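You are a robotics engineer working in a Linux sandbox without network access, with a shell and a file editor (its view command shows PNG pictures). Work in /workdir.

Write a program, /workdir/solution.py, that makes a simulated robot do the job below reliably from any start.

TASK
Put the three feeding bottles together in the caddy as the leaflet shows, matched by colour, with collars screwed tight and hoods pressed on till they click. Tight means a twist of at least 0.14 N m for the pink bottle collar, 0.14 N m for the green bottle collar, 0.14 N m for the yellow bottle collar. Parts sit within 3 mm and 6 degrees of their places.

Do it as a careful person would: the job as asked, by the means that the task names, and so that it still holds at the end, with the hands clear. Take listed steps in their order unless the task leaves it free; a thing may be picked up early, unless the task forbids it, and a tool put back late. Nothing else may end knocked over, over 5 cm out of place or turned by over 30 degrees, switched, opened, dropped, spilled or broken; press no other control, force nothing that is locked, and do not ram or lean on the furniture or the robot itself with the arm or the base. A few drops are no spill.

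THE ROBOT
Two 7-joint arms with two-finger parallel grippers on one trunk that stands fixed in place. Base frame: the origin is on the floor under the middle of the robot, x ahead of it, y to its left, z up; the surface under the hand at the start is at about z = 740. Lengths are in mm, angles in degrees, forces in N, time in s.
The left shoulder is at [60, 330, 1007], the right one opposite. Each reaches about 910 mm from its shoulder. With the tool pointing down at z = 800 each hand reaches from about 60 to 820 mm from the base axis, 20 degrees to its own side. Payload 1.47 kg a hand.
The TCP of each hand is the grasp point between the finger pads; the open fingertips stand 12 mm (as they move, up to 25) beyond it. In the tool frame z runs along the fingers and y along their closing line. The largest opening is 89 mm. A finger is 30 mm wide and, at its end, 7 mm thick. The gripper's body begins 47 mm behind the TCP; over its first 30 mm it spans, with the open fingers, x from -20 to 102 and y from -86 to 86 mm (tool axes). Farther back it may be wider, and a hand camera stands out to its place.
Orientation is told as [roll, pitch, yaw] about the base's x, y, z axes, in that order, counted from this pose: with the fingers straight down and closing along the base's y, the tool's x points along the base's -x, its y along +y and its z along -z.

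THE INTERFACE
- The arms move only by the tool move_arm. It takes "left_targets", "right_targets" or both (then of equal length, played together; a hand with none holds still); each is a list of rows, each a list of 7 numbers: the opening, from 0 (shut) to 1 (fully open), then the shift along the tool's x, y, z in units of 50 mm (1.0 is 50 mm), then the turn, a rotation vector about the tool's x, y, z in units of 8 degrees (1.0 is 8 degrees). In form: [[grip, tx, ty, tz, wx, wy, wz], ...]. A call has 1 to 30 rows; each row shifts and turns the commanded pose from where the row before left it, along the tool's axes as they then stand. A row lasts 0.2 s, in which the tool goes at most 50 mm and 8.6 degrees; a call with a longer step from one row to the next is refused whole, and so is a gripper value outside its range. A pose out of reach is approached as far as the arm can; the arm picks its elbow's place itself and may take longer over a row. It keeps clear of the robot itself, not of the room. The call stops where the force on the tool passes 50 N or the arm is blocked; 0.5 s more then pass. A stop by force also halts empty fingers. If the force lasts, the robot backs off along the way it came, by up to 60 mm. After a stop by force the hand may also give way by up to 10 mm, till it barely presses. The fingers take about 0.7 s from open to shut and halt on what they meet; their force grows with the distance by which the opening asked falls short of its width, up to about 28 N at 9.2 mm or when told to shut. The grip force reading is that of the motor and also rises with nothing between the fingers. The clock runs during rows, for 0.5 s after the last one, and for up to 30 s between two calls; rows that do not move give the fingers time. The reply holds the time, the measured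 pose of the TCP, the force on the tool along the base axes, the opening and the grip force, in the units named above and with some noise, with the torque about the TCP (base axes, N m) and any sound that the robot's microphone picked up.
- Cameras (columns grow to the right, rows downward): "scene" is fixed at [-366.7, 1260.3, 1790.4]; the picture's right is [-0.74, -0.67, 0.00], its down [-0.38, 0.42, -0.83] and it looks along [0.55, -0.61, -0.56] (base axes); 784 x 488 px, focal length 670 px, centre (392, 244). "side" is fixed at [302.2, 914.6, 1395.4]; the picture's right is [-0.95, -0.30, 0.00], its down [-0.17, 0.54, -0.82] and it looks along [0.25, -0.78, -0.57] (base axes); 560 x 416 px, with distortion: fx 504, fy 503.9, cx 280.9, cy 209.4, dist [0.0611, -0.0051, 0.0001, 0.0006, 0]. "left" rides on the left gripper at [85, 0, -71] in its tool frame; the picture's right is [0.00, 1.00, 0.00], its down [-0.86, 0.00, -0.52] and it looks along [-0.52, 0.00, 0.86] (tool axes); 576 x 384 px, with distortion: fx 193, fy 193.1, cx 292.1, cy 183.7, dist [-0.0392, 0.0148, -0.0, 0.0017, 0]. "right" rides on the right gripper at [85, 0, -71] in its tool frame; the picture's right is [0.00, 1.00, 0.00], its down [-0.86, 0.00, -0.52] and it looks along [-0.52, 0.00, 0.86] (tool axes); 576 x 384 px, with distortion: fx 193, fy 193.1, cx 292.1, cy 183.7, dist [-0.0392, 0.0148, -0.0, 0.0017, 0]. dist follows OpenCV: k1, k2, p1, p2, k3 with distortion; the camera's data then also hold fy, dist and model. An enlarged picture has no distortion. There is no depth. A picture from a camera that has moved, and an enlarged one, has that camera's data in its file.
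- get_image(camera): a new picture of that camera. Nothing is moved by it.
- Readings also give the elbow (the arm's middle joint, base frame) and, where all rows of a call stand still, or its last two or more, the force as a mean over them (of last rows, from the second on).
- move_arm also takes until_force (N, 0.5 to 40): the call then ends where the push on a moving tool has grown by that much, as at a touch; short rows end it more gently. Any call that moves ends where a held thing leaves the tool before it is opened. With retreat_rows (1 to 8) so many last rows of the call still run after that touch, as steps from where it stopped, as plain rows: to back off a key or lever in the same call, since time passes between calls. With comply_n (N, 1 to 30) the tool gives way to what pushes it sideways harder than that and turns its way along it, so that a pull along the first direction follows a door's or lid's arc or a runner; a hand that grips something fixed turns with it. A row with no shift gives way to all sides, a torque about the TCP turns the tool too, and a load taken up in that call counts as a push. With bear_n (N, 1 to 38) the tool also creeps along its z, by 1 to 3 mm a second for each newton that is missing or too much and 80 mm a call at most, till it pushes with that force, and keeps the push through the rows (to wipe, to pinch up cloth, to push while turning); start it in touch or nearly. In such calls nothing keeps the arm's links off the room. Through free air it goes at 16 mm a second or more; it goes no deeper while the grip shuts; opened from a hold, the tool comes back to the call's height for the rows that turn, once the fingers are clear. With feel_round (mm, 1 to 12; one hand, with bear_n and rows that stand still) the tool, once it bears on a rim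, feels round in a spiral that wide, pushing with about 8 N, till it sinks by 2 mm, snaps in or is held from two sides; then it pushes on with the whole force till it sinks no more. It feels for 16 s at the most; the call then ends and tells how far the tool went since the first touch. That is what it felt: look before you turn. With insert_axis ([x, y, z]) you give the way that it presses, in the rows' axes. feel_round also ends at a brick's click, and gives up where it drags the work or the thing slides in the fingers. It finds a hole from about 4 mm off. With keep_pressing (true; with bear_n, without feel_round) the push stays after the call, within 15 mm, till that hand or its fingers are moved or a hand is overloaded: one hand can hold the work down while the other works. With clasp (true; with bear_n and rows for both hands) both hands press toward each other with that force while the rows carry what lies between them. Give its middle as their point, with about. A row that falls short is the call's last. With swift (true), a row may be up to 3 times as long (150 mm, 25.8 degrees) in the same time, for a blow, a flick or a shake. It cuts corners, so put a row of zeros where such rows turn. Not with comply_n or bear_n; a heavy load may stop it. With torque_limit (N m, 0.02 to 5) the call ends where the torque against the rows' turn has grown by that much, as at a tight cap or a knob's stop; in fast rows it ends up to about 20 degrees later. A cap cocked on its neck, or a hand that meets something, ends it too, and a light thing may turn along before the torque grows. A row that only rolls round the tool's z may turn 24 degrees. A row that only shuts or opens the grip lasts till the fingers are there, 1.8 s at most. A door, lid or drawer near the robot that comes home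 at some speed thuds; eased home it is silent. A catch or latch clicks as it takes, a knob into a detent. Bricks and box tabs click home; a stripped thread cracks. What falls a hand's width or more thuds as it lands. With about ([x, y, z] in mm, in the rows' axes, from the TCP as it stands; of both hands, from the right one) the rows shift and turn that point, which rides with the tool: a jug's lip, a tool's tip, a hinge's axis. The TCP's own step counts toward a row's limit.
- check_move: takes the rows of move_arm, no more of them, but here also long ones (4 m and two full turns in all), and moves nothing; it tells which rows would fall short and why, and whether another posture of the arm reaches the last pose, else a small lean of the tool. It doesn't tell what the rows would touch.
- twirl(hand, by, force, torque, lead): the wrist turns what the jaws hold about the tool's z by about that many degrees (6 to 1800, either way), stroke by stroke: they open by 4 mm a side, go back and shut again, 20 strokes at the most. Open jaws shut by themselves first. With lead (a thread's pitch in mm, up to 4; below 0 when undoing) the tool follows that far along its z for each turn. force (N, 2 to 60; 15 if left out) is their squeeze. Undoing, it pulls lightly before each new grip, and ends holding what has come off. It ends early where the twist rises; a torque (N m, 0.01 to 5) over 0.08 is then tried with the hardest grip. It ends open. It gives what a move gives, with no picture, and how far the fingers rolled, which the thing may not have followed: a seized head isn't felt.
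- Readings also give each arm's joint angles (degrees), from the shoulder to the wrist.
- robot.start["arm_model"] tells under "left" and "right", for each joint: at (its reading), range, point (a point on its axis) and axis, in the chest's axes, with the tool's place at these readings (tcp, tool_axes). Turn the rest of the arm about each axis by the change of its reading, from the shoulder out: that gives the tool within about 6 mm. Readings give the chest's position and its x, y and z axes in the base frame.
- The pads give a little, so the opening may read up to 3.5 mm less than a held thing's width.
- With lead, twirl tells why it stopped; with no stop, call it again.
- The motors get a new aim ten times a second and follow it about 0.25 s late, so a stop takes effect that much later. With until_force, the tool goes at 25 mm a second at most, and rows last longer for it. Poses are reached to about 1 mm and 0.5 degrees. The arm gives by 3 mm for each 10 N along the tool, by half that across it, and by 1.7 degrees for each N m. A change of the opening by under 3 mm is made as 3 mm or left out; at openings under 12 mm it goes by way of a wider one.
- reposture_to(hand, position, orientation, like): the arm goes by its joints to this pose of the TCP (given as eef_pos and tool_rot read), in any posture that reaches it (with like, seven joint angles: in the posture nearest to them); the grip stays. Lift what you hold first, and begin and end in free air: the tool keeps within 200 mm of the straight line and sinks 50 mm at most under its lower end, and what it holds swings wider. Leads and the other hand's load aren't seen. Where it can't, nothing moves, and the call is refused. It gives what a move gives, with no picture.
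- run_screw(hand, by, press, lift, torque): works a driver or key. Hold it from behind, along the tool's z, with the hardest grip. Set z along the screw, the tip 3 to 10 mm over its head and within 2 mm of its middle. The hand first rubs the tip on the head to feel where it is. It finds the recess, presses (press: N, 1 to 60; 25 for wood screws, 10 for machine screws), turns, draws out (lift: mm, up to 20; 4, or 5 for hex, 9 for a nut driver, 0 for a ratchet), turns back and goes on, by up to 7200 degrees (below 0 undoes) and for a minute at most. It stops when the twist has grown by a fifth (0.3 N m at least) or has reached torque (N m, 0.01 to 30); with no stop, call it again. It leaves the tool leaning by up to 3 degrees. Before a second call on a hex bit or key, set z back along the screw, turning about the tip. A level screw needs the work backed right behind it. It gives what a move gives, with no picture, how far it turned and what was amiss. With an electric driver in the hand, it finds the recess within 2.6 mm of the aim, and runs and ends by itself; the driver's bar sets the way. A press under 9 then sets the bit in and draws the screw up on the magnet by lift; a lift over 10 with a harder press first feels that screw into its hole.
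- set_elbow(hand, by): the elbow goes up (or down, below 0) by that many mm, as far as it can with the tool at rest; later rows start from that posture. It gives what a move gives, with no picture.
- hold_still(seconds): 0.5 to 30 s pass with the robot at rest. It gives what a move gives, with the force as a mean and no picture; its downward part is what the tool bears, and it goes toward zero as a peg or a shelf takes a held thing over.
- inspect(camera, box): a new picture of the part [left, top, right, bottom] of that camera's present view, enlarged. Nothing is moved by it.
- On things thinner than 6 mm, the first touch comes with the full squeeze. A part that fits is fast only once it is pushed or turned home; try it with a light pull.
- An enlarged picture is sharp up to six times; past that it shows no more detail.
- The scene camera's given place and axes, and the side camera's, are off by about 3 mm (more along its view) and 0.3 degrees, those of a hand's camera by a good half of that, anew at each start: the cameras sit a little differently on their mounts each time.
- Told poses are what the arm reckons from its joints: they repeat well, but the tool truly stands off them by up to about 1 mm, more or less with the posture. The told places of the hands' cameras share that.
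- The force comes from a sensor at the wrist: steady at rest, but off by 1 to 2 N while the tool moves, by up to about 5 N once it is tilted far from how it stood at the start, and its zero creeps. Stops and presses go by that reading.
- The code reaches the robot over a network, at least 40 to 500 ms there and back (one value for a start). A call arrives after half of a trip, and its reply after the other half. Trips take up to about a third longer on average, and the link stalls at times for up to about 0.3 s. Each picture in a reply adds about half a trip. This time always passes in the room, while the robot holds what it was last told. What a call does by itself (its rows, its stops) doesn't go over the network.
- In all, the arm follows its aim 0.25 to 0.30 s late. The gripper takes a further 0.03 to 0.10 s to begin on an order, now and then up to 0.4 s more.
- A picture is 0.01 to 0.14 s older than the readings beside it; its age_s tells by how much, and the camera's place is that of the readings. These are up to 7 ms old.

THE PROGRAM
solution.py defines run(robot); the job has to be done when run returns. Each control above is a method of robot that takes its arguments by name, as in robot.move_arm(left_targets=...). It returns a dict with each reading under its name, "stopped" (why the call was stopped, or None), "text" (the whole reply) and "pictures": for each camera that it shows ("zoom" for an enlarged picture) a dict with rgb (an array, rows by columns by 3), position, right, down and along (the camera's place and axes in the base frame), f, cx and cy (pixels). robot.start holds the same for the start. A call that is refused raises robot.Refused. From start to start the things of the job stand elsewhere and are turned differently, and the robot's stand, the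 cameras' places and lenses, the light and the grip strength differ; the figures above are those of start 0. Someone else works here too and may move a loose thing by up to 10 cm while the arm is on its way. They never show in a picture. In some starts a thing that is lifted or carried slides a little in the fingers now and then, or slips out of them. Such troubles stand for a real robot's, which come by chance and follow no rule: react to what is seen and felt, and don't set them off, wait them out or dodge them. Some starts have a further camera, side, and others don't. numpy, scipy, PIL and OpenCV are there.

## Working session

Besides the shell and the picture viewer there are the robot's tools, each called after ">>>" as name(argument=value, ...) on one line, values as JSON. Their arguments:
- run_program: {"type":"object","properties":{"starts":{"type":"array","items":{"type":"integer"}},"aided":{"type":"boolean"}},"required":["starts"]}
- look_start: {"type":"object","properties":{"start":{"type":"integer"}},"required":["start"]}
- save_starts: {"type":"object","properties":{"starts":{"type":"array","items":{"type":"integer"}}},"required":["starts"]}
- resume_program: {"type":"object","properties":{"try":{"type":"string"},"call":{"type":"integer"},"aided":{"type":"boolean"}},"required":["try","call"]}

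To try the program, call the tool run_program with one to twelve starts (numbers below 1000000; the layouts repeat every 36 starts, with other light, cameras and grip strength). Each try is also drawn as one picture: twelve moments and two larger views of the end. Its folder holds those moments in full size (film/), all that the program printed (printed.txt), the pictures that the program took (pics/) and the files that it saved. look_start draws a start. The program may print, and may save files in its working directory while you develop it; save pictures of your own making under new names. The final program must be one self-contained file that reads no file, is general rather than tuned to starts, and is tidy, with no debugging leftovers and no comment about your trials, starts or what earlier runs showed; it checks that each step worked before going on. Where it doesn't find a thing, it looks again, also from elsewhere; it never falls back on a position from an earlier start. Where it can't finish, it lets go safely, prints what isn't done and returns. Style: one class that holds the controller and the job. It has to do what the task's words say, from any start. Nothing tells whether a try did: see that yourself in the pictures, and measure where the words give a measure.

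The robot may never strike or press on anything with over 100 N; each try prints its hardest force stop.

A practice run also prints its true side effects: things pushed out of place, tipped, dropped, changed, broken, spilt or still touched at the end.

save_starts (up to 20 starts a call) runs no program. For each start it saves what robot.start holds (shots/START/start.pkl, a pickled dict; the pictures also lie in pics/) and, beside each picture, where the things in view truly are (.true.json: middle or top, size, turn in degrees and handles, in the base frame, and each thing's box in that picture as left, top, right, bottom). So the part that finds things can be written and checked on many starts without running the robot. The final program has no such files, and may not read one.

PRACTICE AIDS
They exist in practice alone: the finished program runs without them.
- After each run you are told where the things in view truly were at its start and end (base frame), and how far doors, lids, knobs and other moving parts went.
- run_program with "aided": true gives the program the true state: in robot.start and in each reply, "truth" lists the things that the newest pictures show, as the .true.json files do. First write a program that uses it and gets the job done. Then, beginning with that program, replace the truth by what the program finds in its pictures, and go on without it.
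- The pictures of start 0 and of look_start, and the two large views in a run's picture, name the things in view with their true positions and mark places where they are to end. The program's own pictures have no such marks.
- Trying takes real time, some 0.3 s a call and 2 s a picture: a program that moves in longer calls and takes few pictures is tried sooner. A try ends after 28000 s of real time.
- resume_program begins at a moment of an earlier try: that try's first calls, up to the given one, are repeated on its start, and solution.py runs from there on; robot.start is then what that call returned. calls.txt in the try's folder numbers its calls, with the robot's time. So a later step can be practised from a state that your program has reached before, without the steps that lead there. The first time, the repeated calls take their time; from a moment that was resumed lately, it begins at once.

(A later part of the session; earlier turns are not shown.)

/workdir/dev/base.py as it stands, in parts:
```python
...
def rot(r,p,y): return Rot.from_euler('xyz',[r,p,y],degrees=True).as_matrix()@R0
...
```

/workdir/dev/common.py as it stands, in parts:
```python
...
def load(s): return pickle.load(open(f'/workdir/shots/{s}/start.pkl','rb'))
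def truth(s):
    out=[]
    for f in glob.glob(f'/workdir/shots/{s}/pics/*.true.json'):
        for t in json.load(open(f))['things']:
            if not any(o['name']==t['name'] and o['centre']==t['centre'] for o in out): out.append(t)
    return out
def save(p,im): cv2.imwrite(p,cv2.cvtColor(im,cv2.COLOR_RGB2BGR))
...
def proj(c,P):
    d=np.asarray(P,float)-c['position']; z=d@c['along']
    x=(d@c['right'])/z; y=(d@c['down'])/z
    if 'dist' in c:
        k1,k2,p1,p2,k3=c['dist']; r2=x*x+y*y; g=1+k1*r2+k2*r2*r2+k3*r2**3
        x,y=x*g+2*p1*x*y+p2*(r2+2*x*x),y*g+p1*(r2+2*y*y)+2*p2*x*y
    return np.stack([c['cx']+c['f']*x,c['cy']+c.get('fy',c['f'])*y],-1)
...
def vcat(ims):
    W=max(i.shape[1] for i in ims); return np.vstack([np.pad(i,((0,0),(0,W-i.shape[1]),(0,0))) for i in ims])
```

View /workdir/tmp/m.png

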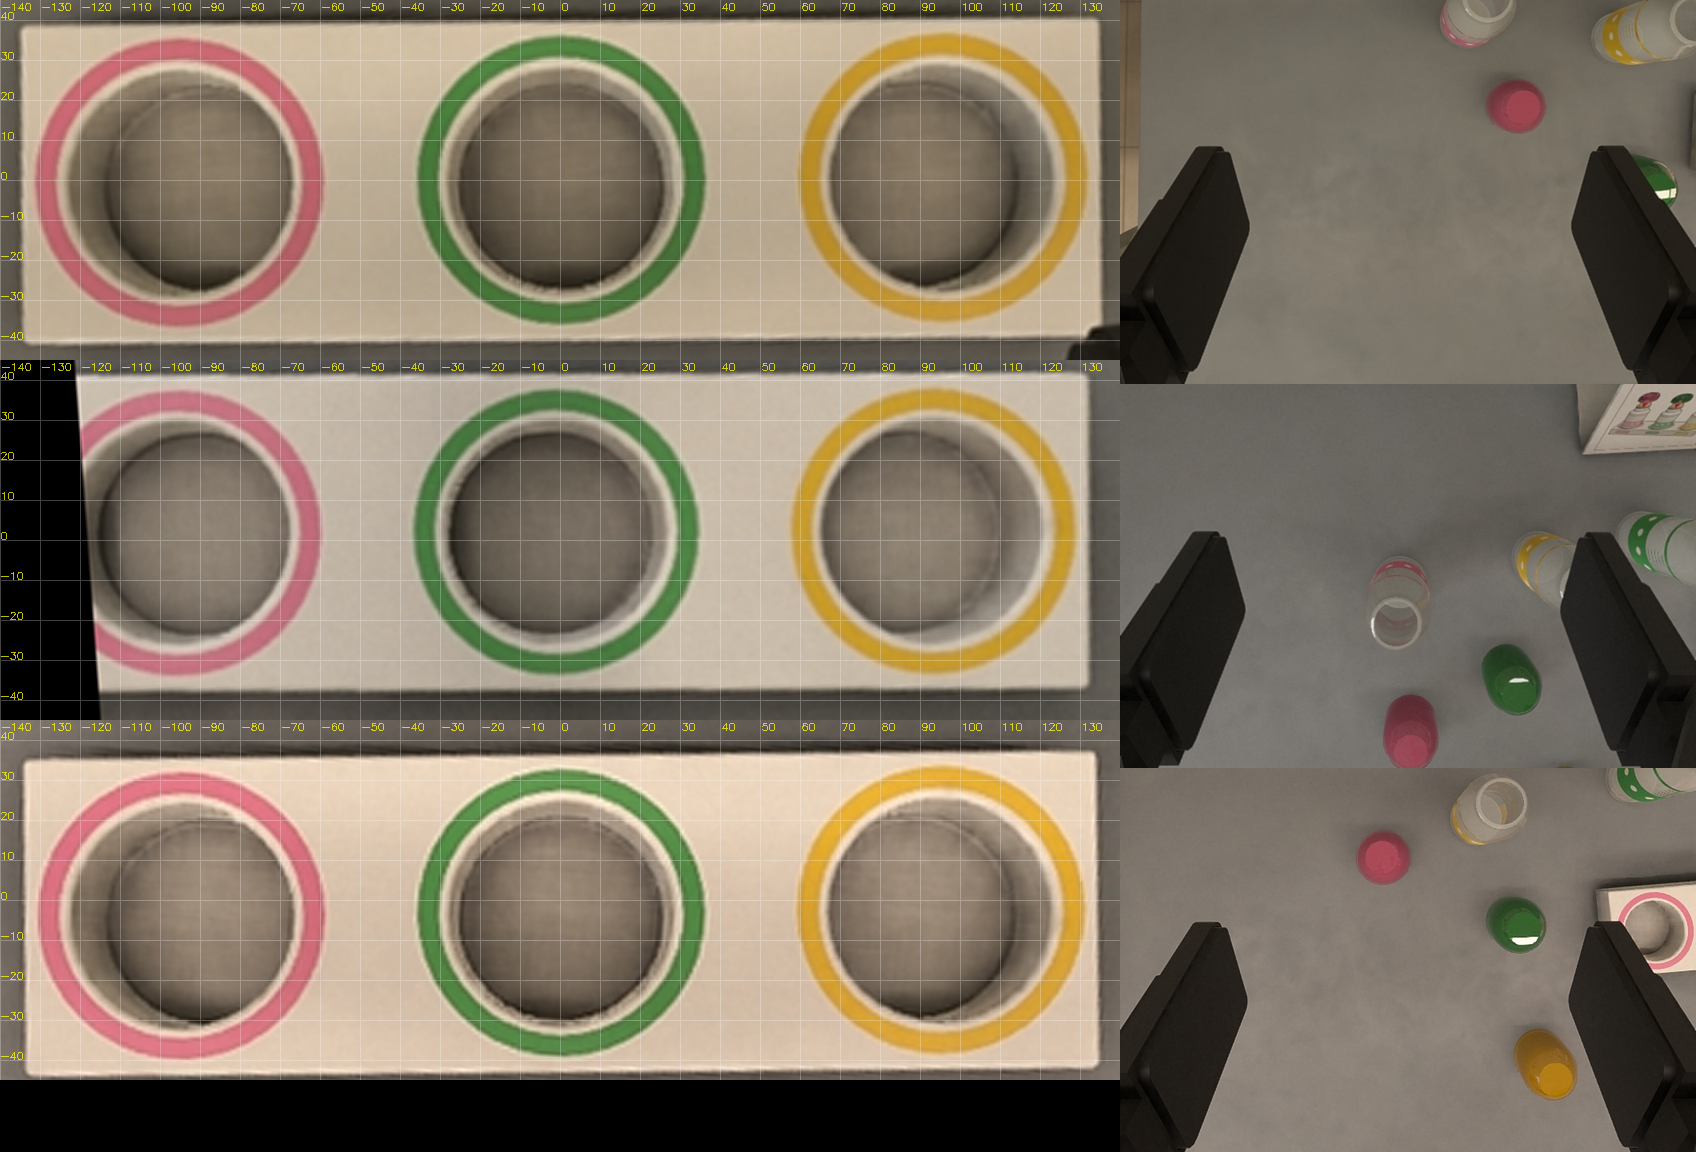

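```bash
cd /workdir
cat > dev/p1_model.py <<'E'
"""Puts three feeding bottles together in their caddy, in the leaflet's order.

Lengths are in mm, angles in degrees, forces in N. Every part is a solid of revolution; it is
found by fitting its outline to the colours in the hand cameras' pictures.
"""
import itertools
from types import SimpleNamespace as Record

import cv2
import numpy as np
from scipy.optimize import minimize
from scipy.spatial import ConvexHull
from scipy.spatial.transform import Rotation

UP = np.array([0.0, 0.0, 1.0])
TABLE = 740.0
COLOURS = ("pink", "green", "yellow")
STEPS = ("bottle", "tube", "teat", "collar", "hood")

# Slices from the foot up: (height, radius, height, radius, whether it has the part's colour).
# A "ring" is the coloured mark round a hole of the caddy.
PROFILES = {
    "ring": [(0, 36, 0, 36, 1), (0.2, 31, 0.2, 31, 0)],
    "bottle": [(0, 27, 26, 27, 0), (26, 27, 57, 27, 1), (57, 27, 87, 27, 0), (87, 27, 90, 27, 1),
               (90, 27, 104, 18.5, 0), (104, 18.5, 121, 18.5, 0)],
    "tube": [(0, 4, 45, 4, 1), (45, 14.5, 50, 14.5, 1), (50, 19, 52.5, 19, 1), (52.5, 9, 66, 9, 1)],
    "teat": [(0, 19, 3, 19, 1), (3, 14.5, 15, 13.5, 1), (15, 13.5, 22, 10, 1), (22, 10, 30, 5.5, 1),
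             (30, 5.5, 37, 6, 1), (37, 6, 42, 3.5, 1)],
    "collar": [(0, 25.4, 12.4, 25.4, 1), (12.4, 22.7, 20, 22.7, 1), (18.5, 14, 18.5, 14, 0)],
    "hood": [(0, 25.8, 32, 25.8, 1), (32, 25.8, 42, 22.5, 1), (42, 22.5, 50, 15, 1)],
}
# How far from upright a part's axis can come to rest on the table.
RESTS = {"ring": (0,), "bottle": (0, 90), "tube": (0, 73), "teat": (0, 109), "collar": (0,), "hood": (0, 90)}
CADDY_TOP, HOLE_PITCH = TABLE + 30, 95.0
RACK_TOP = TABLE + 52

# Colour classes: hue from, hue to, and the saturations between which a pixel begins to count.
HUES = {"pink": (318, 368, 0.15, 0.29), "green": (90, 142, 0.13, 0.25), "yellow": (27, 58, 0.24, 0.38),
        "blue": (198, 240, 0.22, 0.40), "mint": (138, 178, 0.07, 0.15)}


def unit(v):
    return v / max(np.linalg.norm(v), 1e-9)


def direction(tilt, heading):
    t, h = np.radians([tilt, heading])
    return np.array([np.sin(t) * np.cos(h), np.sin(t) * np.sin(h), np.cos(t)])


def bearing(v):
    return np.degrees(np.arctan2(v[1], v[0]))


def tilt_of(axis):
    return np.degrees(np.arccos(np.clip(axis[2], -1, 1)))


def frame_of(axis):
    """The shortest turn that takes the vertical to this axis."""
    return Rotation.from_rotvec(direction(90, bearing(axis) + 90) * tilt_of(axis), degrees=True).as_matrix()


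def pieces_of(profile):
    """A profile's slices as convex sets of points."""
    circle = np.array([direction(90, a) for a in range(0, 360, 12)])
    points = [np.vstack([circle * r0 + UP * z0, circle * r1 + UP * z1]) for z0, r0, z1, r1, _ in profile]
    return np.array(points), [s[4] for s in profile]


def new_thing(kind, colour, xy, tilt=0.0, heading=0.0):
    """A thing at rest; slot is the colour of the hole it has been put in."""
    t = np.radians(tilt)
    lowest = min(z * np.cos(t) - r * np.sin(t) for s in PROFILES[kind] for z, r in (s[:2], s[2:4]))
    z = CADDY_TOP if kind == "ring" else TABLE - lowest
    points, coloured = PIECES[kind]
    return Record(kind=kind, colour=colour, foot=np.array([xy[0], xy[1], z]), turn=frame_of(direction(tilt, heading)),
                  points=points, coloured=coloured, slot=None)


def altered(thing, **changes):
    return Record(**{**vars(thing), **changes})


def middle(thing):
    return thing.foot + thing.turn @ thing.points.mean((0, 1))


def block(xy, heading, corners):
    """A convex obstacle from its corners in its own axes."""
    corners = Rotation.from_euler("z", heading, degrees=True).apply(corners) + [xy[0], xy[1], 0]
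    return Record(corners=corners, planes=np.unique(ConvexHull(corners).equations.round(6), axis=0))


def box_corners(length, width, top):
    return list(itertools.product((-length / 2, length / 2), (-width / 2, width / 2), (TABLE - 30, top)))


PIECES = {kind: pieces_of(profile) for kind, profile in PROFILES.items()}
E
cat > dev/p2_vision.py <<'E'


# ---------------------------------------------------------------- pictures

def new_view(picture, white, mount):
    """A picture as maps of colour classes; mount is how far the camera sits off its told place."""
    axes = np.array([picture["right"], picture["down"], picture["along"]], float)
    rgb = cv2.GaussianBlur(picture["rgb"].astype(np.float32), (0, 0), 0.6) / white.astype(np.float32)
    hue, saturation, value = cv2.split(cv2.cvtColor(rgb, cv2.COLOR_RGB2HSV))
    vivid = np.clip((saturation * value - 0.05) / 0.05, 0, 1)
    maps = {name: vivid * ((hue - h0) % 360 < h1 - h0) * np.clip((saturation - s0) / (s1 - s0), 0, 1)
            for name, (h0, h1, s0, s1) in HUES.items()}
    maps["dark"] = np.clip((0.72 - value) / 0.3, 0, 1) * (1 - vivid)
    maps["pale"] = np.clip((value - 1.25) / 0.2, 0, 1)
    slope = (np.arange(rgb.shape[0])[:, None] - picture["cy"]) / picture["f"]
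    gripper = ((value < 0.45) & (vivid < 0.8) & (slope > 0.03)) | (slope > 0.66)
    return Record(position=np.array(picture["position"]) + mount @ axes, axes=axes, f=picture["f"],
                  centre=np.array([picture["cx"], picture["cy"]]) - 0.5, maps=maps, saturation=saturation,
                  slope=slope, clear=cv2.dilate(gripper.astype(np.uint8), np.ones((3, 3), np.uint8)) == 0)


def project(view, points):
    local = (points - view.position) @ view.axes.T
    return view.centre + view.f * local[..., :2] / np.maximum(local[..., 2:], 10)


def point_at(view, pixel, z):
    ray = np.append((pixel - view.centre) / view.f, 1) @ view.axes
    return view.position + ray * (z - view.position[2]) / min(ray[2], -0.05)


def fill(image, pixels, value):
    hull = cv2.convexHull(np.clip(pixels * 16, -3e5, 3e5).round().astype(np.int32))
    cv2.fillConvexPoly(image, hull, value, shift=4)


def paint(image, view, thing, corner, coloured=1, plain=0):
    """Draws a thing into the part of a view that begins at the given corner, far slices first."""
    pixels = project(view, thing.points @ thing.turn.T + thing.foot) - corner
    eye = (view.position - thing.foot) @ thing.turn[:, 2]
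    for k in np.argsort(-np.abs(thing.points[:, :, 2].mean(1) - eye)):
        fill(image, pixels[k], coloured if thing.coloured[k] else plain)
    return image


def window(view, thing, margin, others=(), blocks=()):
    """The part of a view round a thing, with the pixels that can tell something about it."""
    centre = middle(thing)
    scale = (centre - view.position) @ view.axes[2] / view.f
    if scale * view.f < 30:
        return None
    pixels = project(view, thing.points.reshape(-1, 3) @ thing.turn.T + thing.foot)
    x0, y0 = np.maximum(pixels.min(0) - margin / scale, 0).astype(int)
    x1, y1 = np.minimum(pixels.max(0) + margin / scale, view.clear.shape[::-1]).astype(int)
    if x1 - x0 < 4 or y1 - y0 < 4:
        return None
    part, corner = np.s_[y0:y1, x0:x1], np.array([x0, y0])
    hidden = np.zeros((y1 - y0, x1 - x0), np.uint8)
    distance = np.linalg.norm(centre - view.position)
    others = [t for t in others if t is not thing and (middle(t) - view.position) @ view.axes[2] > 30]
    nearer = [t.kind != "ring" and np.linalg.norm(middle(t) - view.position) < distance for t in others]
    for other, near in zip(others, nearer):
        if not near and other.colour == thing.colour:
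            paint(hidden, view, other, corner)
    paint(hidden, view, thing, corner, 0, 0)
    for other in itertools.compress(others, nearer):
        paint(hidden, view, other, corner, 1, 1)
    for solid in blocks:
        outside = np.array([np.append(p, 1) for p in (view.position, centre)]) @ solid.planes.T > -1
        if not outside.all(0).any():
            fill(hidden, project(view, solid.corners) - corner, 1)
    grown = cv2.dilate(hidden, np.ones((3, 3), np.uint8), iterations=max(1, round(1.2 / scale)))
    return Record(view=view, corner=corner, part=part, scale=scale, colour=view.maps[thing.colour][part],
                  told=(view.clear[part] & (grown == 0)).astype(np.float32))


def windows(views, thing, margin, others=(), blocks=()):
    return [w for w in (window(v, thing, margin, others, blocks) for v in views) if w]


def mask_in(win, thing):
    return paint(np.zeros(win.told.shape, np.uint8), win.view, thing, win.corner)


def likeness(wins, thing):
    """How well a thing's outline agrees with its colour (0 to 1), and how much of it shows (mm2)."""
    common = shown = spill = strong = 0.0
    for win in wins:
        mask = mask_in(win, thing)
        rim = cv2.distanceTransform(1 - mask, cv2.DIST_L2, 3) * win.scale < 6
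        colour = win.colour * win.told * win.scale ** 2
        shown += (mask * win.told).sum() * win.scale ** 2
        common += (mask * colour).sum()
        spill += ((rim - mask) * colour).sum()
        strong += (mask * colour * (win.view.saturation[win.part] > 0.58)).sum()
    score = common / (shown + spill + 30)
    if thing.colour == "yellow" and thing.kind in ("teat", "collar", "hood"):
        score *= 1 if (strong > common / 2) != (thing.kind == "teat") else 0.5
    return score, shown


def fit(wins, thing, ways, stride=3.0):
    """Moves a thing till its outline suits the windows best.

    Each way is six numbers: a shift, and a turn about the thing's middle as a rotation vector."""
    evidence = [cv2.GaussianBlur((2 * w.colour - 1) * w.told, (0, 0), 0.8 / w.scale).astype(np.float32) for w in wins]
    ways, centre = np.array(ways, float), middle(thing)

    def moved(amounts):
        change = amounts @ ways
        turn = Rotation.from_rotvec(change[3:], degrees=True).as_matrix()
        return altered(thing, foot=centre + change[:3] + turn @ (thing.foot - centre), turn=turn @ thing.turn)

    def misfit(amounts):
        guess = moved(amounts)
        return -sum(float(np.vdot(e, mask_in(w, guess))) * w.scale ** 2 for w, e in zip(wins, evidence))

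    best = np.zeros(len(ways))
    for size in (stride, -stride / 3):
        simplex = best + size * np.vstack([np.zeros(len(ways)), np.eye(len(ways))])
        best = minimize(misfit, best, method="Nelder-Mead",
                        options=dict(initial_simplex=simplex, xatol=stride / 40, fatol=np.inf)).x
    return moved(best)


def ways_of(thing):
    """The ways in which a thing can move and still lie on the table as it does."""
    slide = [[1, 0, 0, 0, 0, 0], [0, 1, 0, 0, 0, 0]]
    return slide if abs(thing.turn[2, 2]) > 0.9 else slide + [[0, 0, 0, 0, 0, 2]]


def patches(view, colour, known, blocks):
    """The middles of the patches of a colour that no known thing accounts for."""
    taken = np.zeros(view.clear.shape, np.uint8)
    for thing in known:
        if (middle(thing) - view.position) @ view.axes[2] > 30:
            paint(taken, view, thing, 0, 1, int(thing.kind != "ring"))
    left = (view.maps[colour] > 0.5) & view.clear & (cv2.dilate(taken, np.ones((5, 5), np.uint8)) == 0)
    _, _, stats, middles = cv2.connectedComponentsWithStats(left.astype(np.uint8))
    found = []
    for area, pixel in zip(stats[1:, cv2.CC_STAT_AREA], middles[1:]):
        spot = point_at(view, pixel, TABLE + 25)
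        area *= ((spot - view.position) @ view.axes[2] / view.f) ** 2
        in_block = any((b.planes @ np.append(spot + UP * 10, 1)).max() < -5 for b in blocks)
        if 120 < area < 7000 and 150 < spot[0] < 1150 and abs(spot[1]) < 800 and not in_block:
            found.append(pixel)
    return found


def put_under(view, pixel, thing):
    """Shifts a thing on the table till its coloured part shows at this pixel."""
    z = middle(thing)[2]
    goal = point_at(view, pixel, z)
    thing = altered(thing, foot=thing.foot + goal - middle(thing))
    win = window(view, thing, 2)
    moments = cv2.moments(mask_in(win, thing)) if win else {"m00": 0}
    if moments["m00"]:
        shows = win.corner + np.array([moments["m10"], moments["m01"]]) / moments["m00"]
        thing.foot = thing.foot + goal - point_at(view, shows, z)
    return thing


def search(views, wanted, known, blocks):
    """Finds the wanted (kind, colour) among what the known things leave unexplained."""
    wanted, found = list(wanted), []
    for lying, enough in ((False, 0.62), (True, 0.45)):
        seen = known + found
        spots = {colour: [(v, p) for v in views for p in patches(v, colour, seen, blocks)]
                 for colour in {colour for _, colour in wanted}}
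        guesses = []
        for kind, colour in sorted(set(wanted)):
            rests = [(t, h) for t in RESTS[kind] if lying or not t for h in (range(0, 360, 30) if t else (0,))]
            rough = [put_under(v, p, new_thing(kind, colour, (0, 0), *rest)) for v, p in spots[colour] for rest in rests]
            rough.sort(key=lambda t: -likeness(windows(views, t, 8), t)[0])
            tried = []
            for thing in rough:
                if len(tried) < 2 + wanted.count((kind, colour)) + 2 * lying and not any(
                        np.linalg.norm(thing.foot - t.foot) < 20 and thing.turn[:, 2] @ t.turn[:, 2] > 0.8 for t in tried):
                    tried.append(thing)
                    thing = fit(windows(views, thing, 20, seen, blocks), thing, ways_of(thing))
                    score, shown = likeness(windows(views, thing, 8, seen, blocks), thing)
                    guesses.append((score * min(1, shown / 500), thing))
        for score, thing in sorted(guesses, key=lambda g: -g[0]):
            apart = all(np.linalg.norm((middle(thing) - middle(t))[:2]) > 22 for t in known + found)
            if score > enough and apart and (thing.kind, thing.colour) in wanted:
                wanted.remove((thing.kind, thing.colour))
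                thing.score = score
                found.append(thing)
    return found


def plan_view(views, name, z, cell=4.0):
    """How well the views agree that a colour class lies at height z, from above; and the cells' places."""
    x, y = np.meshgrid(np.arange(150, 1200, cell), np.arange(-800, 800, cell), indexing="ij")
    places = np.stack([x, y, np.full_like(x, z)], -1)
    total, count = np.zeros(x.shape, np.float32), np.zeros(x.shape, np.float32)
    for view in views:
        pixels = project(view, places).astype(np.float32)
        clear = view.clear.astype(np.float32)
        total += cv2.remap(view.maps[name].astype(np.float32) * clear, pixels, None, cv2.INTER_LINEAR)
        count += cv2.remap(clear, pixels, None, cv2.INTER_LINEAR)
    return total / np.maximum(count, 1), places


def best_stencil(image, places, stencil, headings):
    """Where, and turned how, a stencil (weights as a function of its own x and y) suits a plan view best."""
    cell = places[1, 0, 0] - places[0, 0, 0]
    x, y = np.meshgrid(*[np.arange(-70, 71) * cell] * 2, indexing="ij")
    best = (-np.inf, None, None)
    for heading in headings:
        c, s = direction(90, heading)[:2]
        weights = stencil(c * x + s * y, c * y - s * x)
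        weights = np.where(weights > 0, weights / weights[weights > 0].sum(), -weights / weights[weights < 0].sum())
        scores = cv2.filter2D(image, -1, weights.astype(np.float32), borderType=cv2.BORDER_CONSTANT)
        if scores.max() > best[0]:
            best = scores.max(), places[np.unravel_index(scores.argmax(), scores.shape)], heading
    return best


def fixtures(views):
    """The drying rack and the leaflet's stand as obstacles, as far as they are seen."""
    def inside(x, y, x0, x1, half_width):
        return 1.0 * ((x > x0) & (x < x1) & (np.abs(y) < half_width))

    blocks = []
    score, place, heading = best_stencil(*plan_view(views, "mint", RACK_TOP, 2.0), headings=range(-30, 31, 3),
                                         stencil=lambda x, y: 2 * inside(x, y, -22.5, 22.5, 100) - inside(x, y, -35, 35, 112))
    print('rack', score, place, heading)
    if score > 0.25:
        blocks.append(block(place, heading, box_corners(46, 201, RACK_TOP)))
    score, place, heading = best_stencil(*plan_view(views, "pale", TABLE + 3), headings=range(-20, 21, 2),
                                         stencil=lambda x, y: 2 * inside(x, y, 0, 60, 210) - inside(x, y, -16, 60, 260))
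    print('leaf', score, place, heading)
    if score > 0.25:
        side = ((-3, TABLE - 5), (150, TABLE + 268), (200, TABLE - 5))
        blocks.append(block(place, heading, [(x, y, z) for x, z in side for y in (-215, 215)]))
    return blocks


def table_colour(pictures):
    """The colour of the table, which fills most of the upper middle of a survey picture."""
    return np.median(np.concatenate([p["rgb"][120:230, 150:430].reshape(-1, 3) for p in pictures]), 0)
E
cat > /tmp/v.py <<'E'
import sys,time; sys.path.insert(0,'/workdir/dev')
from common import *
exec(open('/workdir/dev/p1_model.py').read()+open('/workdir/dev/p2_vision.py').read())
np.set_printoptions(suppress=True,precision=1)
WANT=[(k,c) for k in ('ring','bottle','collar','hood') for c in COLOURS]+[('tube','blue'),('teat','yellow')]*3
def tkey(t):
    n=t['name']
    return ('tube','blue') if 'tube' in n else ('teat','yellow') if n=='teat' else (n.split()[-1],n.split()[0])
def trues(s):
    out=[]
    for t in truth(s%36):
        if 'caddy' in t['name']:
            for i,c in enumerate(COLOURS): out.append((('ring',c),np.array(t['centre'])+(i-1)*95*direction(90,t['yaw']),0))
        elif 'leaf' not in t['name']: out.append((tkey(t),np.array(t['centre']),t['tilt']))
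    return out
def centre(t): return t.foot+t.turn[:,2]*PROFILES[t.kind][-1 if t.kind!='collar' else 1][2]/2
def getviews(s,tag='wide',mount=None):
    S,T=pickle.load(open(f'/workdir/runs/014_start{s}/survey.pkl','rb'))
    white={h:table_colour([c for hh,tg,c,*_ in S if hh==h and tg=='wide']) for h in ('left','right')}
    V=[]
    for h,tg,c,p,r,j in S:
        if tg==tag:
            v=new_view(c,white[h],np.zeros(3) if mount is None else mount[h]); v.hand=h; v.rgb=c['rgb']; v.tcp=p; v.rot=r; V.append(v)
    return V,white
STARTS=[39,58,31,41,70,47,27,55,35,18]
if __name__=='__main__':
  for s in map(int,sys.argv[1:]):
    V,white=getviews(s); t0=time.time()
    B=fixtures(V); t1=time.time()
    F=search(V,WANT,[],B); print(s,white,len(F),'time',round(t1-t0,1),round(time.time()-t1,1))
    TT=trues(s); line=''
    for t in F:
        e=min(((centre(t)-p)[:2] for k,p,_ in TT if k==(t.kind,t.colour)),key=np.linalg.norm)
        line+=f'{t.kind[:3]}{t.colour[0]} {t.score:.2f} {np.linalg.norm(e):.1f}'+('L' if t.turn[2,2]<.9 else '')+' | '
    print(line)
E
python /tmp/v.py 39 58 31
```

```text
rack 0.671086 [ 700. -220.  792.] 0
leaf 0.59028125 [866. -68. 743.] 0
39 {'left': array([119., 112., 100.]), 'right': array([117., 113., 100.])} 18 time 0.6 3.9
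hooy 0.91 1.5 | hoop 0.90 1.4 | teay 0.85 1.8 | teay 0.84 1.0 | tubb 0.84 0.7 | hoog 0.83 1.3 | tubb 0.83 0.4 | teay 0.81 0.1 | colg 0.79 0.9 | coly 0.79 0.9 | boty 0.79 1.1 | colp 0.78 0.9 | botp 0.76 1.1 | botg 0.73 0.9 | tubb 0.79 0.9L | riny 0.59 0.5 | rinp 0.57 0.6 | ring 0.56 1.0 | 
rack 0.6456293 [ 550. -120.  792.] 0
leaf 0.6101978 [682.  52. 743.] 2
58 {'left': array([109., 105.,  99.]), 'right': array([107., 100.,  92.])} 18 time 0.6 6.1
hoop 0.91 2.4 | hooy 0.88 2.2 | hoog 0.84 3.4 | teay 0.79 2.1 | teay 0.79 1.6 | tubb 0.78 3.7 | tubb 0.77 1.0 | teay 0.76 3.0 | botg 0.75 2.8 | coly 0.75 2.1 | colp 0.74 0.8 | colg 0.73 1.9 | botp 0.62 4.4 | boty 0.72 2.7 | tubb 0.67 4.1L | riny 0.51 3.0 | rinp 0.47 2.2 | ring 0.45 2.4 | 
rack 0.62765104 [ 696. -118.  792.] 0
leaf 0.5646356 [862.  68. 743.] -2
31 {'left': array([134., 124., 114.]), 'right': array([137., 128., 120.])} 15 time 0.6 3.7
hooy 0.89 1.4 | hoop 0.86 3.1 | teay 0.81 2.5 | teay 0.81 2.4 | hoog 0.80 3.4 | botp 0.80 1.9 | teay 0.79 2.9 | colp 0.76 2.9 | botg 0.75 1.8 | tubb 0.75 1.7 | boty 0.75 1.8 | tubb 0.75 1.7 | coly 0.74 2.0 | colg 0.73 1.7 | tubb 0.76 3.8L | 
```

```bash
cd /workdir; cat > /tmp/c.py <<'E'
import sys; sys.path.insert(0,'/tmp')
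from v import *
from base import rot
from scipy.optimize import least_squares
np.set_printoptions(suppress=True,precision=2)
def pad_offset(v,x0=-15,x1=15,yi=44.4,yo=51.4,tip=12.4):
    R=rot(*v.rot); p=np.array(v.tcp)
    pts=np.array([list(itertools.product((x0,x1),(s*yi,s*yo),(-30,tip))) for s in (-1,1)],float)
    pads=Record(kind='pads',colour='dark',foot=p,turn=R,points=pts,coloured=[1,1])
    w=window(v,pads,8); w.told=np.ones_like(w.told)*(v.slope[w.part[0]]<0.40)
    f=fit([w],pads,np.eye(6)[:3],stride=2.0)
    return v.axes@(p-f.foot), f, w
if __name__=='__main__':
  D=[];ims=[]
  for s in STARTS:
    V,white=getviews(s); FV,_=getviews(s,'finger'); TT=trues(s)
    for fv in FV:
        off,f,w=pad_offset(fv)
        # bundle with truth
        obs=[]
        for v in V:
            if v.hand!=fv.hand: continue
            for (k,c),p,t in TT:
                if t or k in('ring','bottle') or abs(p[2]-{'tube':773,'teat':761,'collar':750,'hood':765}[k])>1.5: continue
                th=new_thing(k,c,p); W=windows([v],th,12)
                if not W: continue
                g=fit(W,th,ways_of(th)); sc,sh=likeness(windows([v],g,8),g)
                if sc>.72 and W[0].told.mean()>.97 and abs(project(v,middle(g))-[288,192]).max()<220: obs.append((v,middle(th),project(v,middle(g))))
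        def res(x):
            out=[]
            for v,P,u in obs:
                v2=altered(v,position=v.position+x[:3]@v.axes,axes=Rotation.from_rotvec(x[3:],degrees=True).as_matrix()@v.axes)
                out+=list((project(v2,P)-u)/.3)
            return np.r_[out,x[:3]/2,x[3:]/.15]
        r=least_squares(res,np.zeros(6),loss='soft_l1')
        # effect at a point near the fingers
        def apparent(x,q):
            return Rotation.from_rotvec(x[3:],degrees=True).as_matrix()@(q-x[:3])-q
        e=-apparent(r.x,np.array([0,25,110.]))
        print(s,fv.hand,len(obs),'bundle',r.x,'at fingers',e,'fingers',off,'diff',off-e); D.append(off-e)
        m=mask_in(w,f); im=fv.rgb[w.part].copy(); im[cv2.morphologyEx(m,cv2.MORPH_GRADIENT,np.ones((2,2)))>0]=(255,0,0); ims.append(im)
  D=np.array(D); print(D.mean(0),D.std(0))
  save('/workdir/tmp/m.png',cv2.resize(vcat(ims[:3]),None,fx=2,fy=2,interpolation=cv2.INTER_CUBIC))
E
python /tmp/c.py
```

```text
39 left 23 bundle [ 0.53  0.09 -0.27 -0.09  0.08 -0.08] at fingers [ 0.34 -0.09 -0.23] fingers [-0.33 -0.34  3.46] diff [-0.67 -0.25  3.69]
39 right 26 bundle [-1.05  0.9  -1.5  -0.06 -0.1  -0.1 ] at fingers [-0.89  0.79 -1.48] fingers [-0.27  1.14  2.01] diff [0.62 0.35 3.5 ]
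58 left 14 bundle [ 1.99 -0.91 -2.18 -0.02 -0.1   0.17] at fingers [ 2.26 -0.95 -2.17] fingers [ 1.47 -0.9   1.33] diff [-0.8   0.05  3.49]
58 right 16 bundle [-0.08  0.92  1.3  -0.01  0.08 -0.03] at fingers [-0.24  0.9   1.3 ] fingers [-0.33  0.2   4.68] diff [-0.09 -0.7   3.38]
31 left 21 bundle [-0.45 -2.15 -1.08 -0.16  0.03 -0.03] at fingers [-0.51 -2.46 -1.  ] fingers [ 0.33 -2.14  3.29] diff [0.84 0.32 4.29]
31 right 21 bundle [ 2.72  0.15 -1.36 -0.15  0.06  0.18] at fingers [ 2.68 -0.14 -1.29] fingers [2.42 0.17 1.14] diff [-0.25  0.3   2.44]
41 left 26 bundle [-0.03 -2.88 -0.65  0.06 -0.08  0.06] at fingers [ 0.16 -2.77 -0.67] fingers [ 0.46 -2.44  3.09] diff [0.3  0.33 3.76]
41 right 19 bundle [-0.05 -0.79 -2.88  0.3   0.22  0.  ] at fingers [-0.47 -0.19 -3.02] fingers [-0.37  0.25  1.41] diff [0.11 0.44 4.43]
70 left 14 bundle [-1.14 -0.45 -1.92  0.16  0.1   0.21] at fingers [-1.25 -0.15 -1.98] fingers [-0.61 -0.92  1.15] diff [ 0.65 -0.78  3.14]
70 right 19 bundle [ 0.58 -0.76 -1.03 -0.18  0.03  0.02] at fingers [ 0.53 -1.11 -0.95] fingers [-0.02 -1.58  2.53] diff [-0.55 -0.47  3.48]
47 left 27 bundle [ 1.03  0.31 -3.96 -0.04 -0.04 -0.03] at fingers [ 1.1   0.24 -3.94] fingers [0.98 0.73 1.2 ] diff [-0.12  0.49  5.14]
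47 right 25 bundle [ 2.18  1.84  1.15 -0.01 -0.12 -0.05] at fingers [2.39 1.81 1.16] fingers [2.41 1.11 3.73] diff [ 0.02 -0.7   2.57]
27 left 19 bundle [ 0.9  -0.64 -0.43  0.04  0.06 -0.08] at fingers [ 0.75 -0.56 -0.45] fingers [0.4  0.12 3.83] diff [-0.35  0.68  4.27]
27 right 31 bundle [-0.97 -0.06  3.21  0.3   0.16 -0.05] at fingers [-1.29  0.49  3.09] fingers [-0.62  0.71  5.7 ] diff [0.67 0.22 2.61]
55 left 19 bundle [-0.44 -1.6  -0.64  0.4  -0.01 -0.02] at fingers [-0.42 -0.84 -0.82] fingers [-1.83 -0.25  3.28] diff [-1.42  0.58  4.09]
55 right 31 bundle [ 0.25 -3.38 -0.52  0.07  0.2   0.  ] at fingers [-0.14 -3.23 -0.56] fingers [-0.14 -2.15  3.47] diff [0.   1.08 4.03]
35 left 29 bundle [-0.51 -1.07 -3.8  -0.14 -0.07 -0.03] at fingers [-0.39 -1.33 -3.74] fingers [-0.1  -1.75 -0.35] diff [ 0.29 -0.42  3.39]
35 right 19 bundle [ 0.15 -0.85  1.52  0.1  -0.1   0.06] at fingers [ 0.37 -0.65  1.47] fingers [ 0.27 -1.64  5.11] diff [-0.09 -0.99  3.64]
18 left 13 bundle [-0.25  0.81 -1.31  0.13  0.05 -0.15] at fingers [-0.41  1.07 -1.37] fingers [-0.07  0.74  1.01] diff [ 0.34 -0.33  2.37]
18 right 21 bundle [-0.8  -0.25 -1.16  0.14 -0.08 -0.06] at fingers [-0.68  0.03 -1.23] fingers [-0.66 -0.3   2.44] diff [ 0.02 -0.33  3.66]
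[-0.02 -0.01  3.57] [0.54 0.55 0.7 ]
```

View /workdir/tmp/m.png

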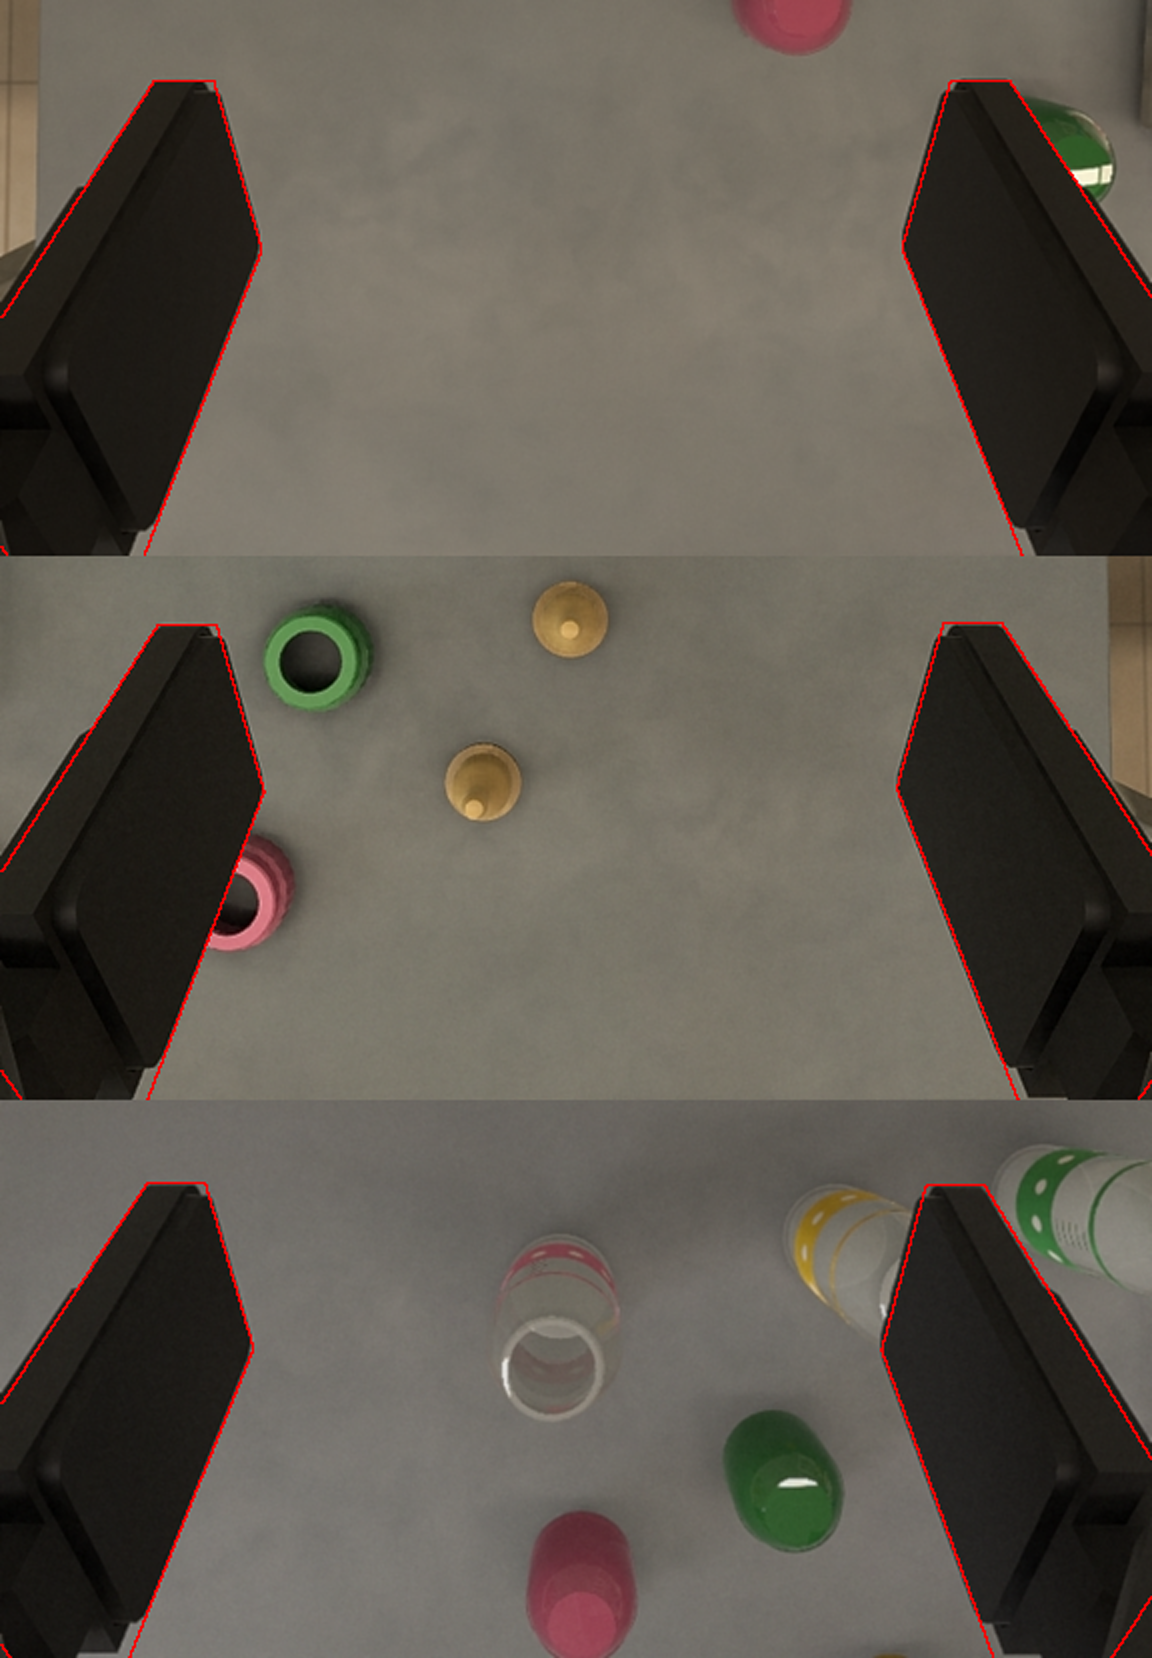

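```bash
cd /workdir; cat > /tmp/c2.py <<'E'
import sys; sys.path.insert(0,'/tmp')
from c import *
VS=[]
for s in range(36):
    S=load(s)
    for h in ('left','right'):
        c=S['pictures'][h]
        K=np.array([[c['f'],0,c['cx']-.5],[0,c['fy'],c['cy']-.5],[0,0,1]])
        f=c['f']*2.3; K2=np.array([[f,0,287.5],[0,f,60-.5],[0,0,1]])
        m=cv2.initUndistortRectifyMap(K,np.array(c['dist']),None,K2,(576,384),cv2.CV_32FC1)
        p=dict(c,rgb=cv2.remap(c['rgb'],*m,cv2.INTER_CUBIC),f=f,cx=288,cy=60)
        v=new_view(p,table_colour([c]),np.zeros(3)); v.tcp=S[h+'_eef_pos']; v.rot=S[h+'_tool_rot']; VS.append(v)
FV=[v for s in STARTS for v in getviews(s,'finger')[0]]
for k in (dict(),dict(yi=43.3,yo=50.3),dict(yi=43.3,yo=50.6,tip=11.9),dict(yi=43.3,yo=50.6,tip=11.5,x0=-14.5,x1=14.5)):
    for L in (VS,FV):
        R=[pad_offset(v,**k) for v in L]; O=np.array([r[0] for r in R])
        print(k,O.mean(0),np.median(O,0),O.std(0),round(np.mean([likeness([r[2]],r[1])[0] for r in R]),4))
E
python /tmp/c2.py
```

```text
{} [-0.07 -0.63  2.79] [-0.11 -0.63  2.72] [0.79 1.13 2.04] 0.897
{} [ 0.17 -0.46  2.68] [-0.08 -0.28  2.81] [0.99 1.13 1.52] 0.8956
{'yi': 43.3, 'yo': 50.3} [-0.08 -0.31  5.25] [-0.1  -0.31  5.12] [0.78 1.11 2.01] 0.8951
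{'yi': 43.3, 'yo': 50.3} [ 0.18 -0.15  5.15] [-0.06  0.09  5.2 ] [0.98 1.1  1.5 ] 0.895
{'yi': 43.3, 'yo': 50.6, 'tip': 11.9} [-0.07 -0.27  4.54] [-0.1  -0.24  4.41] [0.78 1.12 2.01] 0.8949
{'yi': 43.3, 'yo': 50.6, 'tip': 11.9} [ 0.18 -0.14  4.45] [-0.05  0.1   4.47] [0.97 1.11 1.5 ] 0.8958
{'yi': 43.3, 'yo': 50.6, 'tip': 11.5, 'x0': -14.5, 'x1': 14.5} [-0.07  0.35  4.43] [-0.11  0.39  4.35] [0.79 1.12 1.98] 0.8975
{'yi': 43.3, 'yo': 50.6, 'tip': 11.5, 'x0': -14.5, 'x1': 14.5} [0.17 0.49 4.32] [-0.06  0.71  4.43] [0.98 1.11 1.53] 0.899
```

```bash
cd /workdir; sed -i 's/^for k in (dict(),.*/for k in (dict(yi=45.6,yo=52.6,tip=12,x0=-14.5,x1=14.5),dict(yi=45.4,yo=52.6,tip=11.5,x0=-14.5,x1=14.5),dict(yi=45.4,yo=52.8,tip=12,x0=-14.2,x1=14.2),dict(yi=45.2,yo=52.8,tip=11.5,x0=-14.7,x1=14.7)):/' /tmp/c2.py; python /tmp/c2.py
```

```text
{'yi': 45.6, 'yo': 52.6, 'tip': 12, 'x0': -14.5, 'x1': 14.5} [-0.08 -0.38 -0.01] [-0.12 -0.34 -0.03] [0.82 1.15 2.12] 0.8962
{'yi': 45.6, 'yo': 52.6, 'tip': 12, 'x0': -14.5, 'x1': 14.5} [ 0.18 -0.2  -0.13] [-0.06  0.06 -0.06] [1.01 1.14 1.6 ] 0.8894
{'yi': 45.4, 'yo': 52.6, 'tip': 11.5, 'x0': -14.5, 'x1': 14.5} [-0.08 -0.21 -0.18] [-0.11 -0.13 -0.31] [0.81 1.15 2.11] 0.8983
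{'yi': 45.4, 'yo': 52.6, 'tip': 11.5, 'x0': -14.5, 'x1': 14.5} [ 0.19 -0.04 -0.3 ] [-0.06  0.2  -0.16] [1.02 1.14 1.59] 0.8935
{'yi': 45.4, 'yo': 52.8, 'tip': 12, 'x0': -14.2, 'x1': 14.2} [-0.08 -0.38  0.19] [-0.12 -0.38  0.07] [0.81 1.15 2.1 ] 0.8988
{'yi': 45.4, 'yo': 52.8, 'tip': 12, 'x0': -14.2, 'x1': 14.2} [ 0.18 -0.21  0.07] [-0.05  0.16  0.12] [1.01 1.14 1.6 ] 0.8945
{'yi': 45.2, 'yo': 52.8, 'tip': 11.5, 'x0': -14.7, 'x1': 14.7} [-0.08 -0.59 -0.19] [-0.11 -0.54 -0.27] [0.81 1.15 2.1 ] 0.8996
{'yi': 45.2, 'yo': 52.8, 'tip': 11.5, 'x0': -14.7, 'x1': 14.7} [ 0.19 -0.45 -0.28] [-0.03 -0.22 -0.16] [1.   1.14 1.55] 0.8993
```

```bash
cd /workdir; cat >> dev/p2_vision.py <<'E'


def mount_offset(view, position, frame):
    """How far a hand camera sits off its told place (in its own axes), judged by the wide open fingertips."""
    tips = [list(itertools.product((-14.5, 14.5), (side * 45.3, side * 52.7), (-30, 11.5))) for side in (-1, 1)]
    fingers = Record(kind="fingers", colour="dark", foot=position, turn=frame, points=np.array(tips), coloured=[1, 1])
    win = window(view, fingers, 8)
    win.told = np.ones_like(win.told) * (view.slope[win.part[0]] < 0.4)
    fingers = fit([win], fingers, np.eye(6)[:3], 2.0)
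    return view.axes @ (position - fingers.foot), likeness([win], fingers)[0]
E
python - <<'E'
s=open('/tmp/v.py').read()
s=s.replace("V,white=getviews(s); t0","V,white=getviews(s,mount=mounts(s)); t0").replace("STARTS=[","""from base import rot
def mounts(s): return {v.hand:mount_offset(v,np.array(v.tcp),rot(*v.rot))[0] for v in getviews(s,'finger')[0]}
STARTS=[""")
open('/tmp/v.py','w').write(s)
E
python /tmp/v.py 39 58 31 41 70 > /tmp/o1 & python /tmp/v.py 47 27 55 35 18 > /tmp/o2; wait; cat /tmp/o1 /tmp/o2
```

```text
rack 0.6692362 [ 700. -220.  792.] 0
leaf 0.58638877 [866. -68. 743.] 0
39 {'left': array([119., 112., 100.]), 'right': array([117., 113., 100.])} 18 time 0.7 4.2
hooy 0.91 1.9 | hoop 0.90 2.0 | teay 0.85 1.7 | hoog 0.83 2.5 | tubb 0.83 1.5 | teay 0.83 1.1 | tubb 0.82 1.4 | teay 0.81 1.1 | colg 0.79 0.5 | colp 0.78 0.2 | boty 0.78 2.1 | coly 0.78 0.8 | botp 0.76 2.0 | botg 0.73 1.7 | tubb 0.78 2.1L | riny 0.59 0.2 | rinp 0.57 1.5 | ring 0.55 0.8 | 
rack 0.6583446 [ 550. -120.  792.] 0
leaf 0.6127014 [682.  48. 743.] 2
58 {'left': array([109., 105.,  99.]), 'right': array([107., 100.,  92.])} 18 time 0.6 6.3
hoop 0.91 1.9 | hooy 0.87 0.9 | teay 0.84 1.4 | hoog 0.83 0.8 | teay 0.83 1.4 | tubb 0.82 0.7 | coly 0.80 1.0 | tubb 0.79 1.7 | colp 0.79 1.2 | teay 0.79 0.9 | colg 0.78 1.8 | botg 0.77 0.9 | botp 0.64 3.7 | tubb 0.76 2.2L | boty 0.72 0.7 | riny 0.57 1.0 | rinp 0.52 0.4 | ring 0.50 1.4 | 
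rack 0.6351475 [ 698. -120.  792.] 0
leaf 0.56145215 [862.  64. 743.] -2
31 {'left': array([134., 124., 114.]), 'right': array([137., 128., 120.])} 16 time 0.6 3.7
hooy 0.89 1.0 | hoop 0.87 2.3 | teay 0.82 2.0 | hoog 0.81 2.5 | teay 0.81 1.6 | botp 0.81 1.1 | teay 0.81 1.3 | colp 0.78 2.0 | tubb 0.78 1.8 | coly 0.78 0.6 | boty 0.77 0.9 | botg 0.77 1.0 | colg 0.77 1.3 | tubb 0.76 1.5 | tubb 0.77 2.9L | riny 0.47 1.0 | 
rack 0.6579154 [700. -80. 792.] 0
leaf 0.5801515 [842.  68. 743.] 4
41 {'left': array([114., 109., 101.]), 'right': array([113., 103.,  93.])} 15 time 0.6 3.5
hoop 0.88 0.1 | hooy 0.85 1.1 | tubb 0.85 2.6 | teay 0.82 1.2 | hoog 0.81 1.7 | botp 0.78 0.9 | tubb 0.77 0.7 | tubb 0.77 1.0 | teay 0.77 0.5 | teay 0.76 1.1 | colg 0.76 1.4 | colp 0.74 0.9 | coly 0.73 1.5 | botg 0.72 0.9 | boty 0.66 0.6 | 
rack 0.6826334 [ 650. -224.  792.] 0
leaf 0.6112239 [810. -56. 743.] 0
70 {'left': array([129., 126., 118.]), 'right': array([134., 126., 115.])} 17 time 0.6 5.4
hooy 0.88 1.2 | teay 0.84 2.1 | hoog 0.82 0.8 | tubb 0.82 0.9 | hoop 0.82 0.3 | teay 0.82 0.2 | teay 0.80 0.7 | coly 0.80 1.2 | colp 0.78 1.7 | tubb 0.78 2.3 | colg 0.76 0.5 | tubb 0.75 2.8 | boty 0.70 1.2 | botg 0.66 1.6 | botp 0.67 3.5 | riny 0.51 0.5 | rinp 0.46 0.9 | 
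rack 0.59057266 [ 748. -118.  792.] 0
leaf 0.55700064 [882.  52. 743.] -4
47 {'left': array([120., 109.,  95.]), 'right': array([113., 103.,  92.])} 16 time 0.6 3.8
hooy 0.84 0.4 | tubb 0.82 0.8 | tubb 0.81 1.4 | tubb 0.80 2.1 | hoog 0.80 2.7 | teay 0.79 2.1 | teay 0.77 0.9 | colp 0.76 1.4 | teay 0.76 1.4 | boty 0.76 2.4 | colg 0.75 1.8 | botp 0.74 2.0 | botg 0.71 3.1 | coly 0.68 1.2 | hoop 0.89 1.8 | riny 0.46 1.3 | 
rack 0.6678357 [ 798. -220.  792.] 0
leaf 0.58801633 [950. -12. 743.] 2
27 {'left': array([129., 122., 110.]), 'right': array([133., 131., 118.])} 18 time 0.6 3.2
hoop 0.89 0.9 | hooy 0.87 1.0 | tubb 0.86 1.4 | tubb 0.86 0.2 | tubb 0.85 1.4 | hoog 0.81 0.8 | teay 0.81 1.9 | botp 0.80 0.9 | coly 0.79 0.7 | colg 0.79 1.4 | teay 0.79 1.4 | colp 0.78 1.6 | teay 0.78 1.2 | botg 0.75 1.6 | boty 0.63 1.2 | riny 0.58 1.5 | rinp 0.55 0.9 | ring 0.54 0.8 | 
rack 0.6425071 [ 748. -270.  792.] 0
leaf 0.56332237 [ 910. -128.  743.] 0
55 {'left': array([130., 122., 110.]), 'right': array([132., 129., 117.])} 15 time 0.6 3.3
hoop 0.85 0.3 | hooy 0.84 0.2 | tubb 0.83 0.4 | teay 0.82 0.6 | teay 0.81 0.7 | tubb 0.80 1.0 | tubb 0.77 1.4 | teay 0.77 0.3 | colp 0.75 0.7 | coly 0.75 0.7 | colg 0.74 0.6 | boty 0.71 0.2 | botg 0.70 0.4 | botp 0.69 2.9 | hoog 0.67 0.6 | 
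rack 0.7371242 [650. -70. 792.] 0
leaf 0.6596311 [166. 572. 743.] 0
35 {'left': array([119., 114., 107.]), 'right': array([118., 110.,  99.])} 18 time 0.5 4.5
hooy 0.86 0.7 | tubb 0.85 0.6 | hoog 0.84 0.6 | colg 0.84 1.1 | teay 0.81 1.3 | tubb 0.81 0.6 | hoop 0.80 1.8 | teay 0.79 1.2 | tubb 0.79 0.5 | teay 0.79 0.8 | colp 0.77 0.8 | botp 0.76 2.9 | coly 0.75 0.5 | boty 0.70 2.9 | botg 0.69 1.8 | riny 0.54 1.6 | rinp 0.50 1.0 | ring 0.46 1.3 | 
rack 0.6724493 [ 602. -270.  792.] 0
leaf 0.6314069 [750.   8. 743.] -2
18 {'left': array([91., 86., 78.]), 'right': array([109., 101.,  91.])} 16 time 0.6 4.5
hoop 0.89 0.8 | hooy 0.88 0.4 | tubb 0.86 1.8 | tubb 0.84 1.3 | tubb 0.84 1.5 | hoog 0.83 1.3 | teay 0.83 2.4 | teay 0.83 1.7 | teay 0.79 0.8 | colg 0.78 1.2 | colp 0.77 1.7 | coly 0.76 0.9 | boty 0.74 2.2 | botg 0.64 1.9 | botp 0.66 1.7 | riny 0.47 2.6 | 
```

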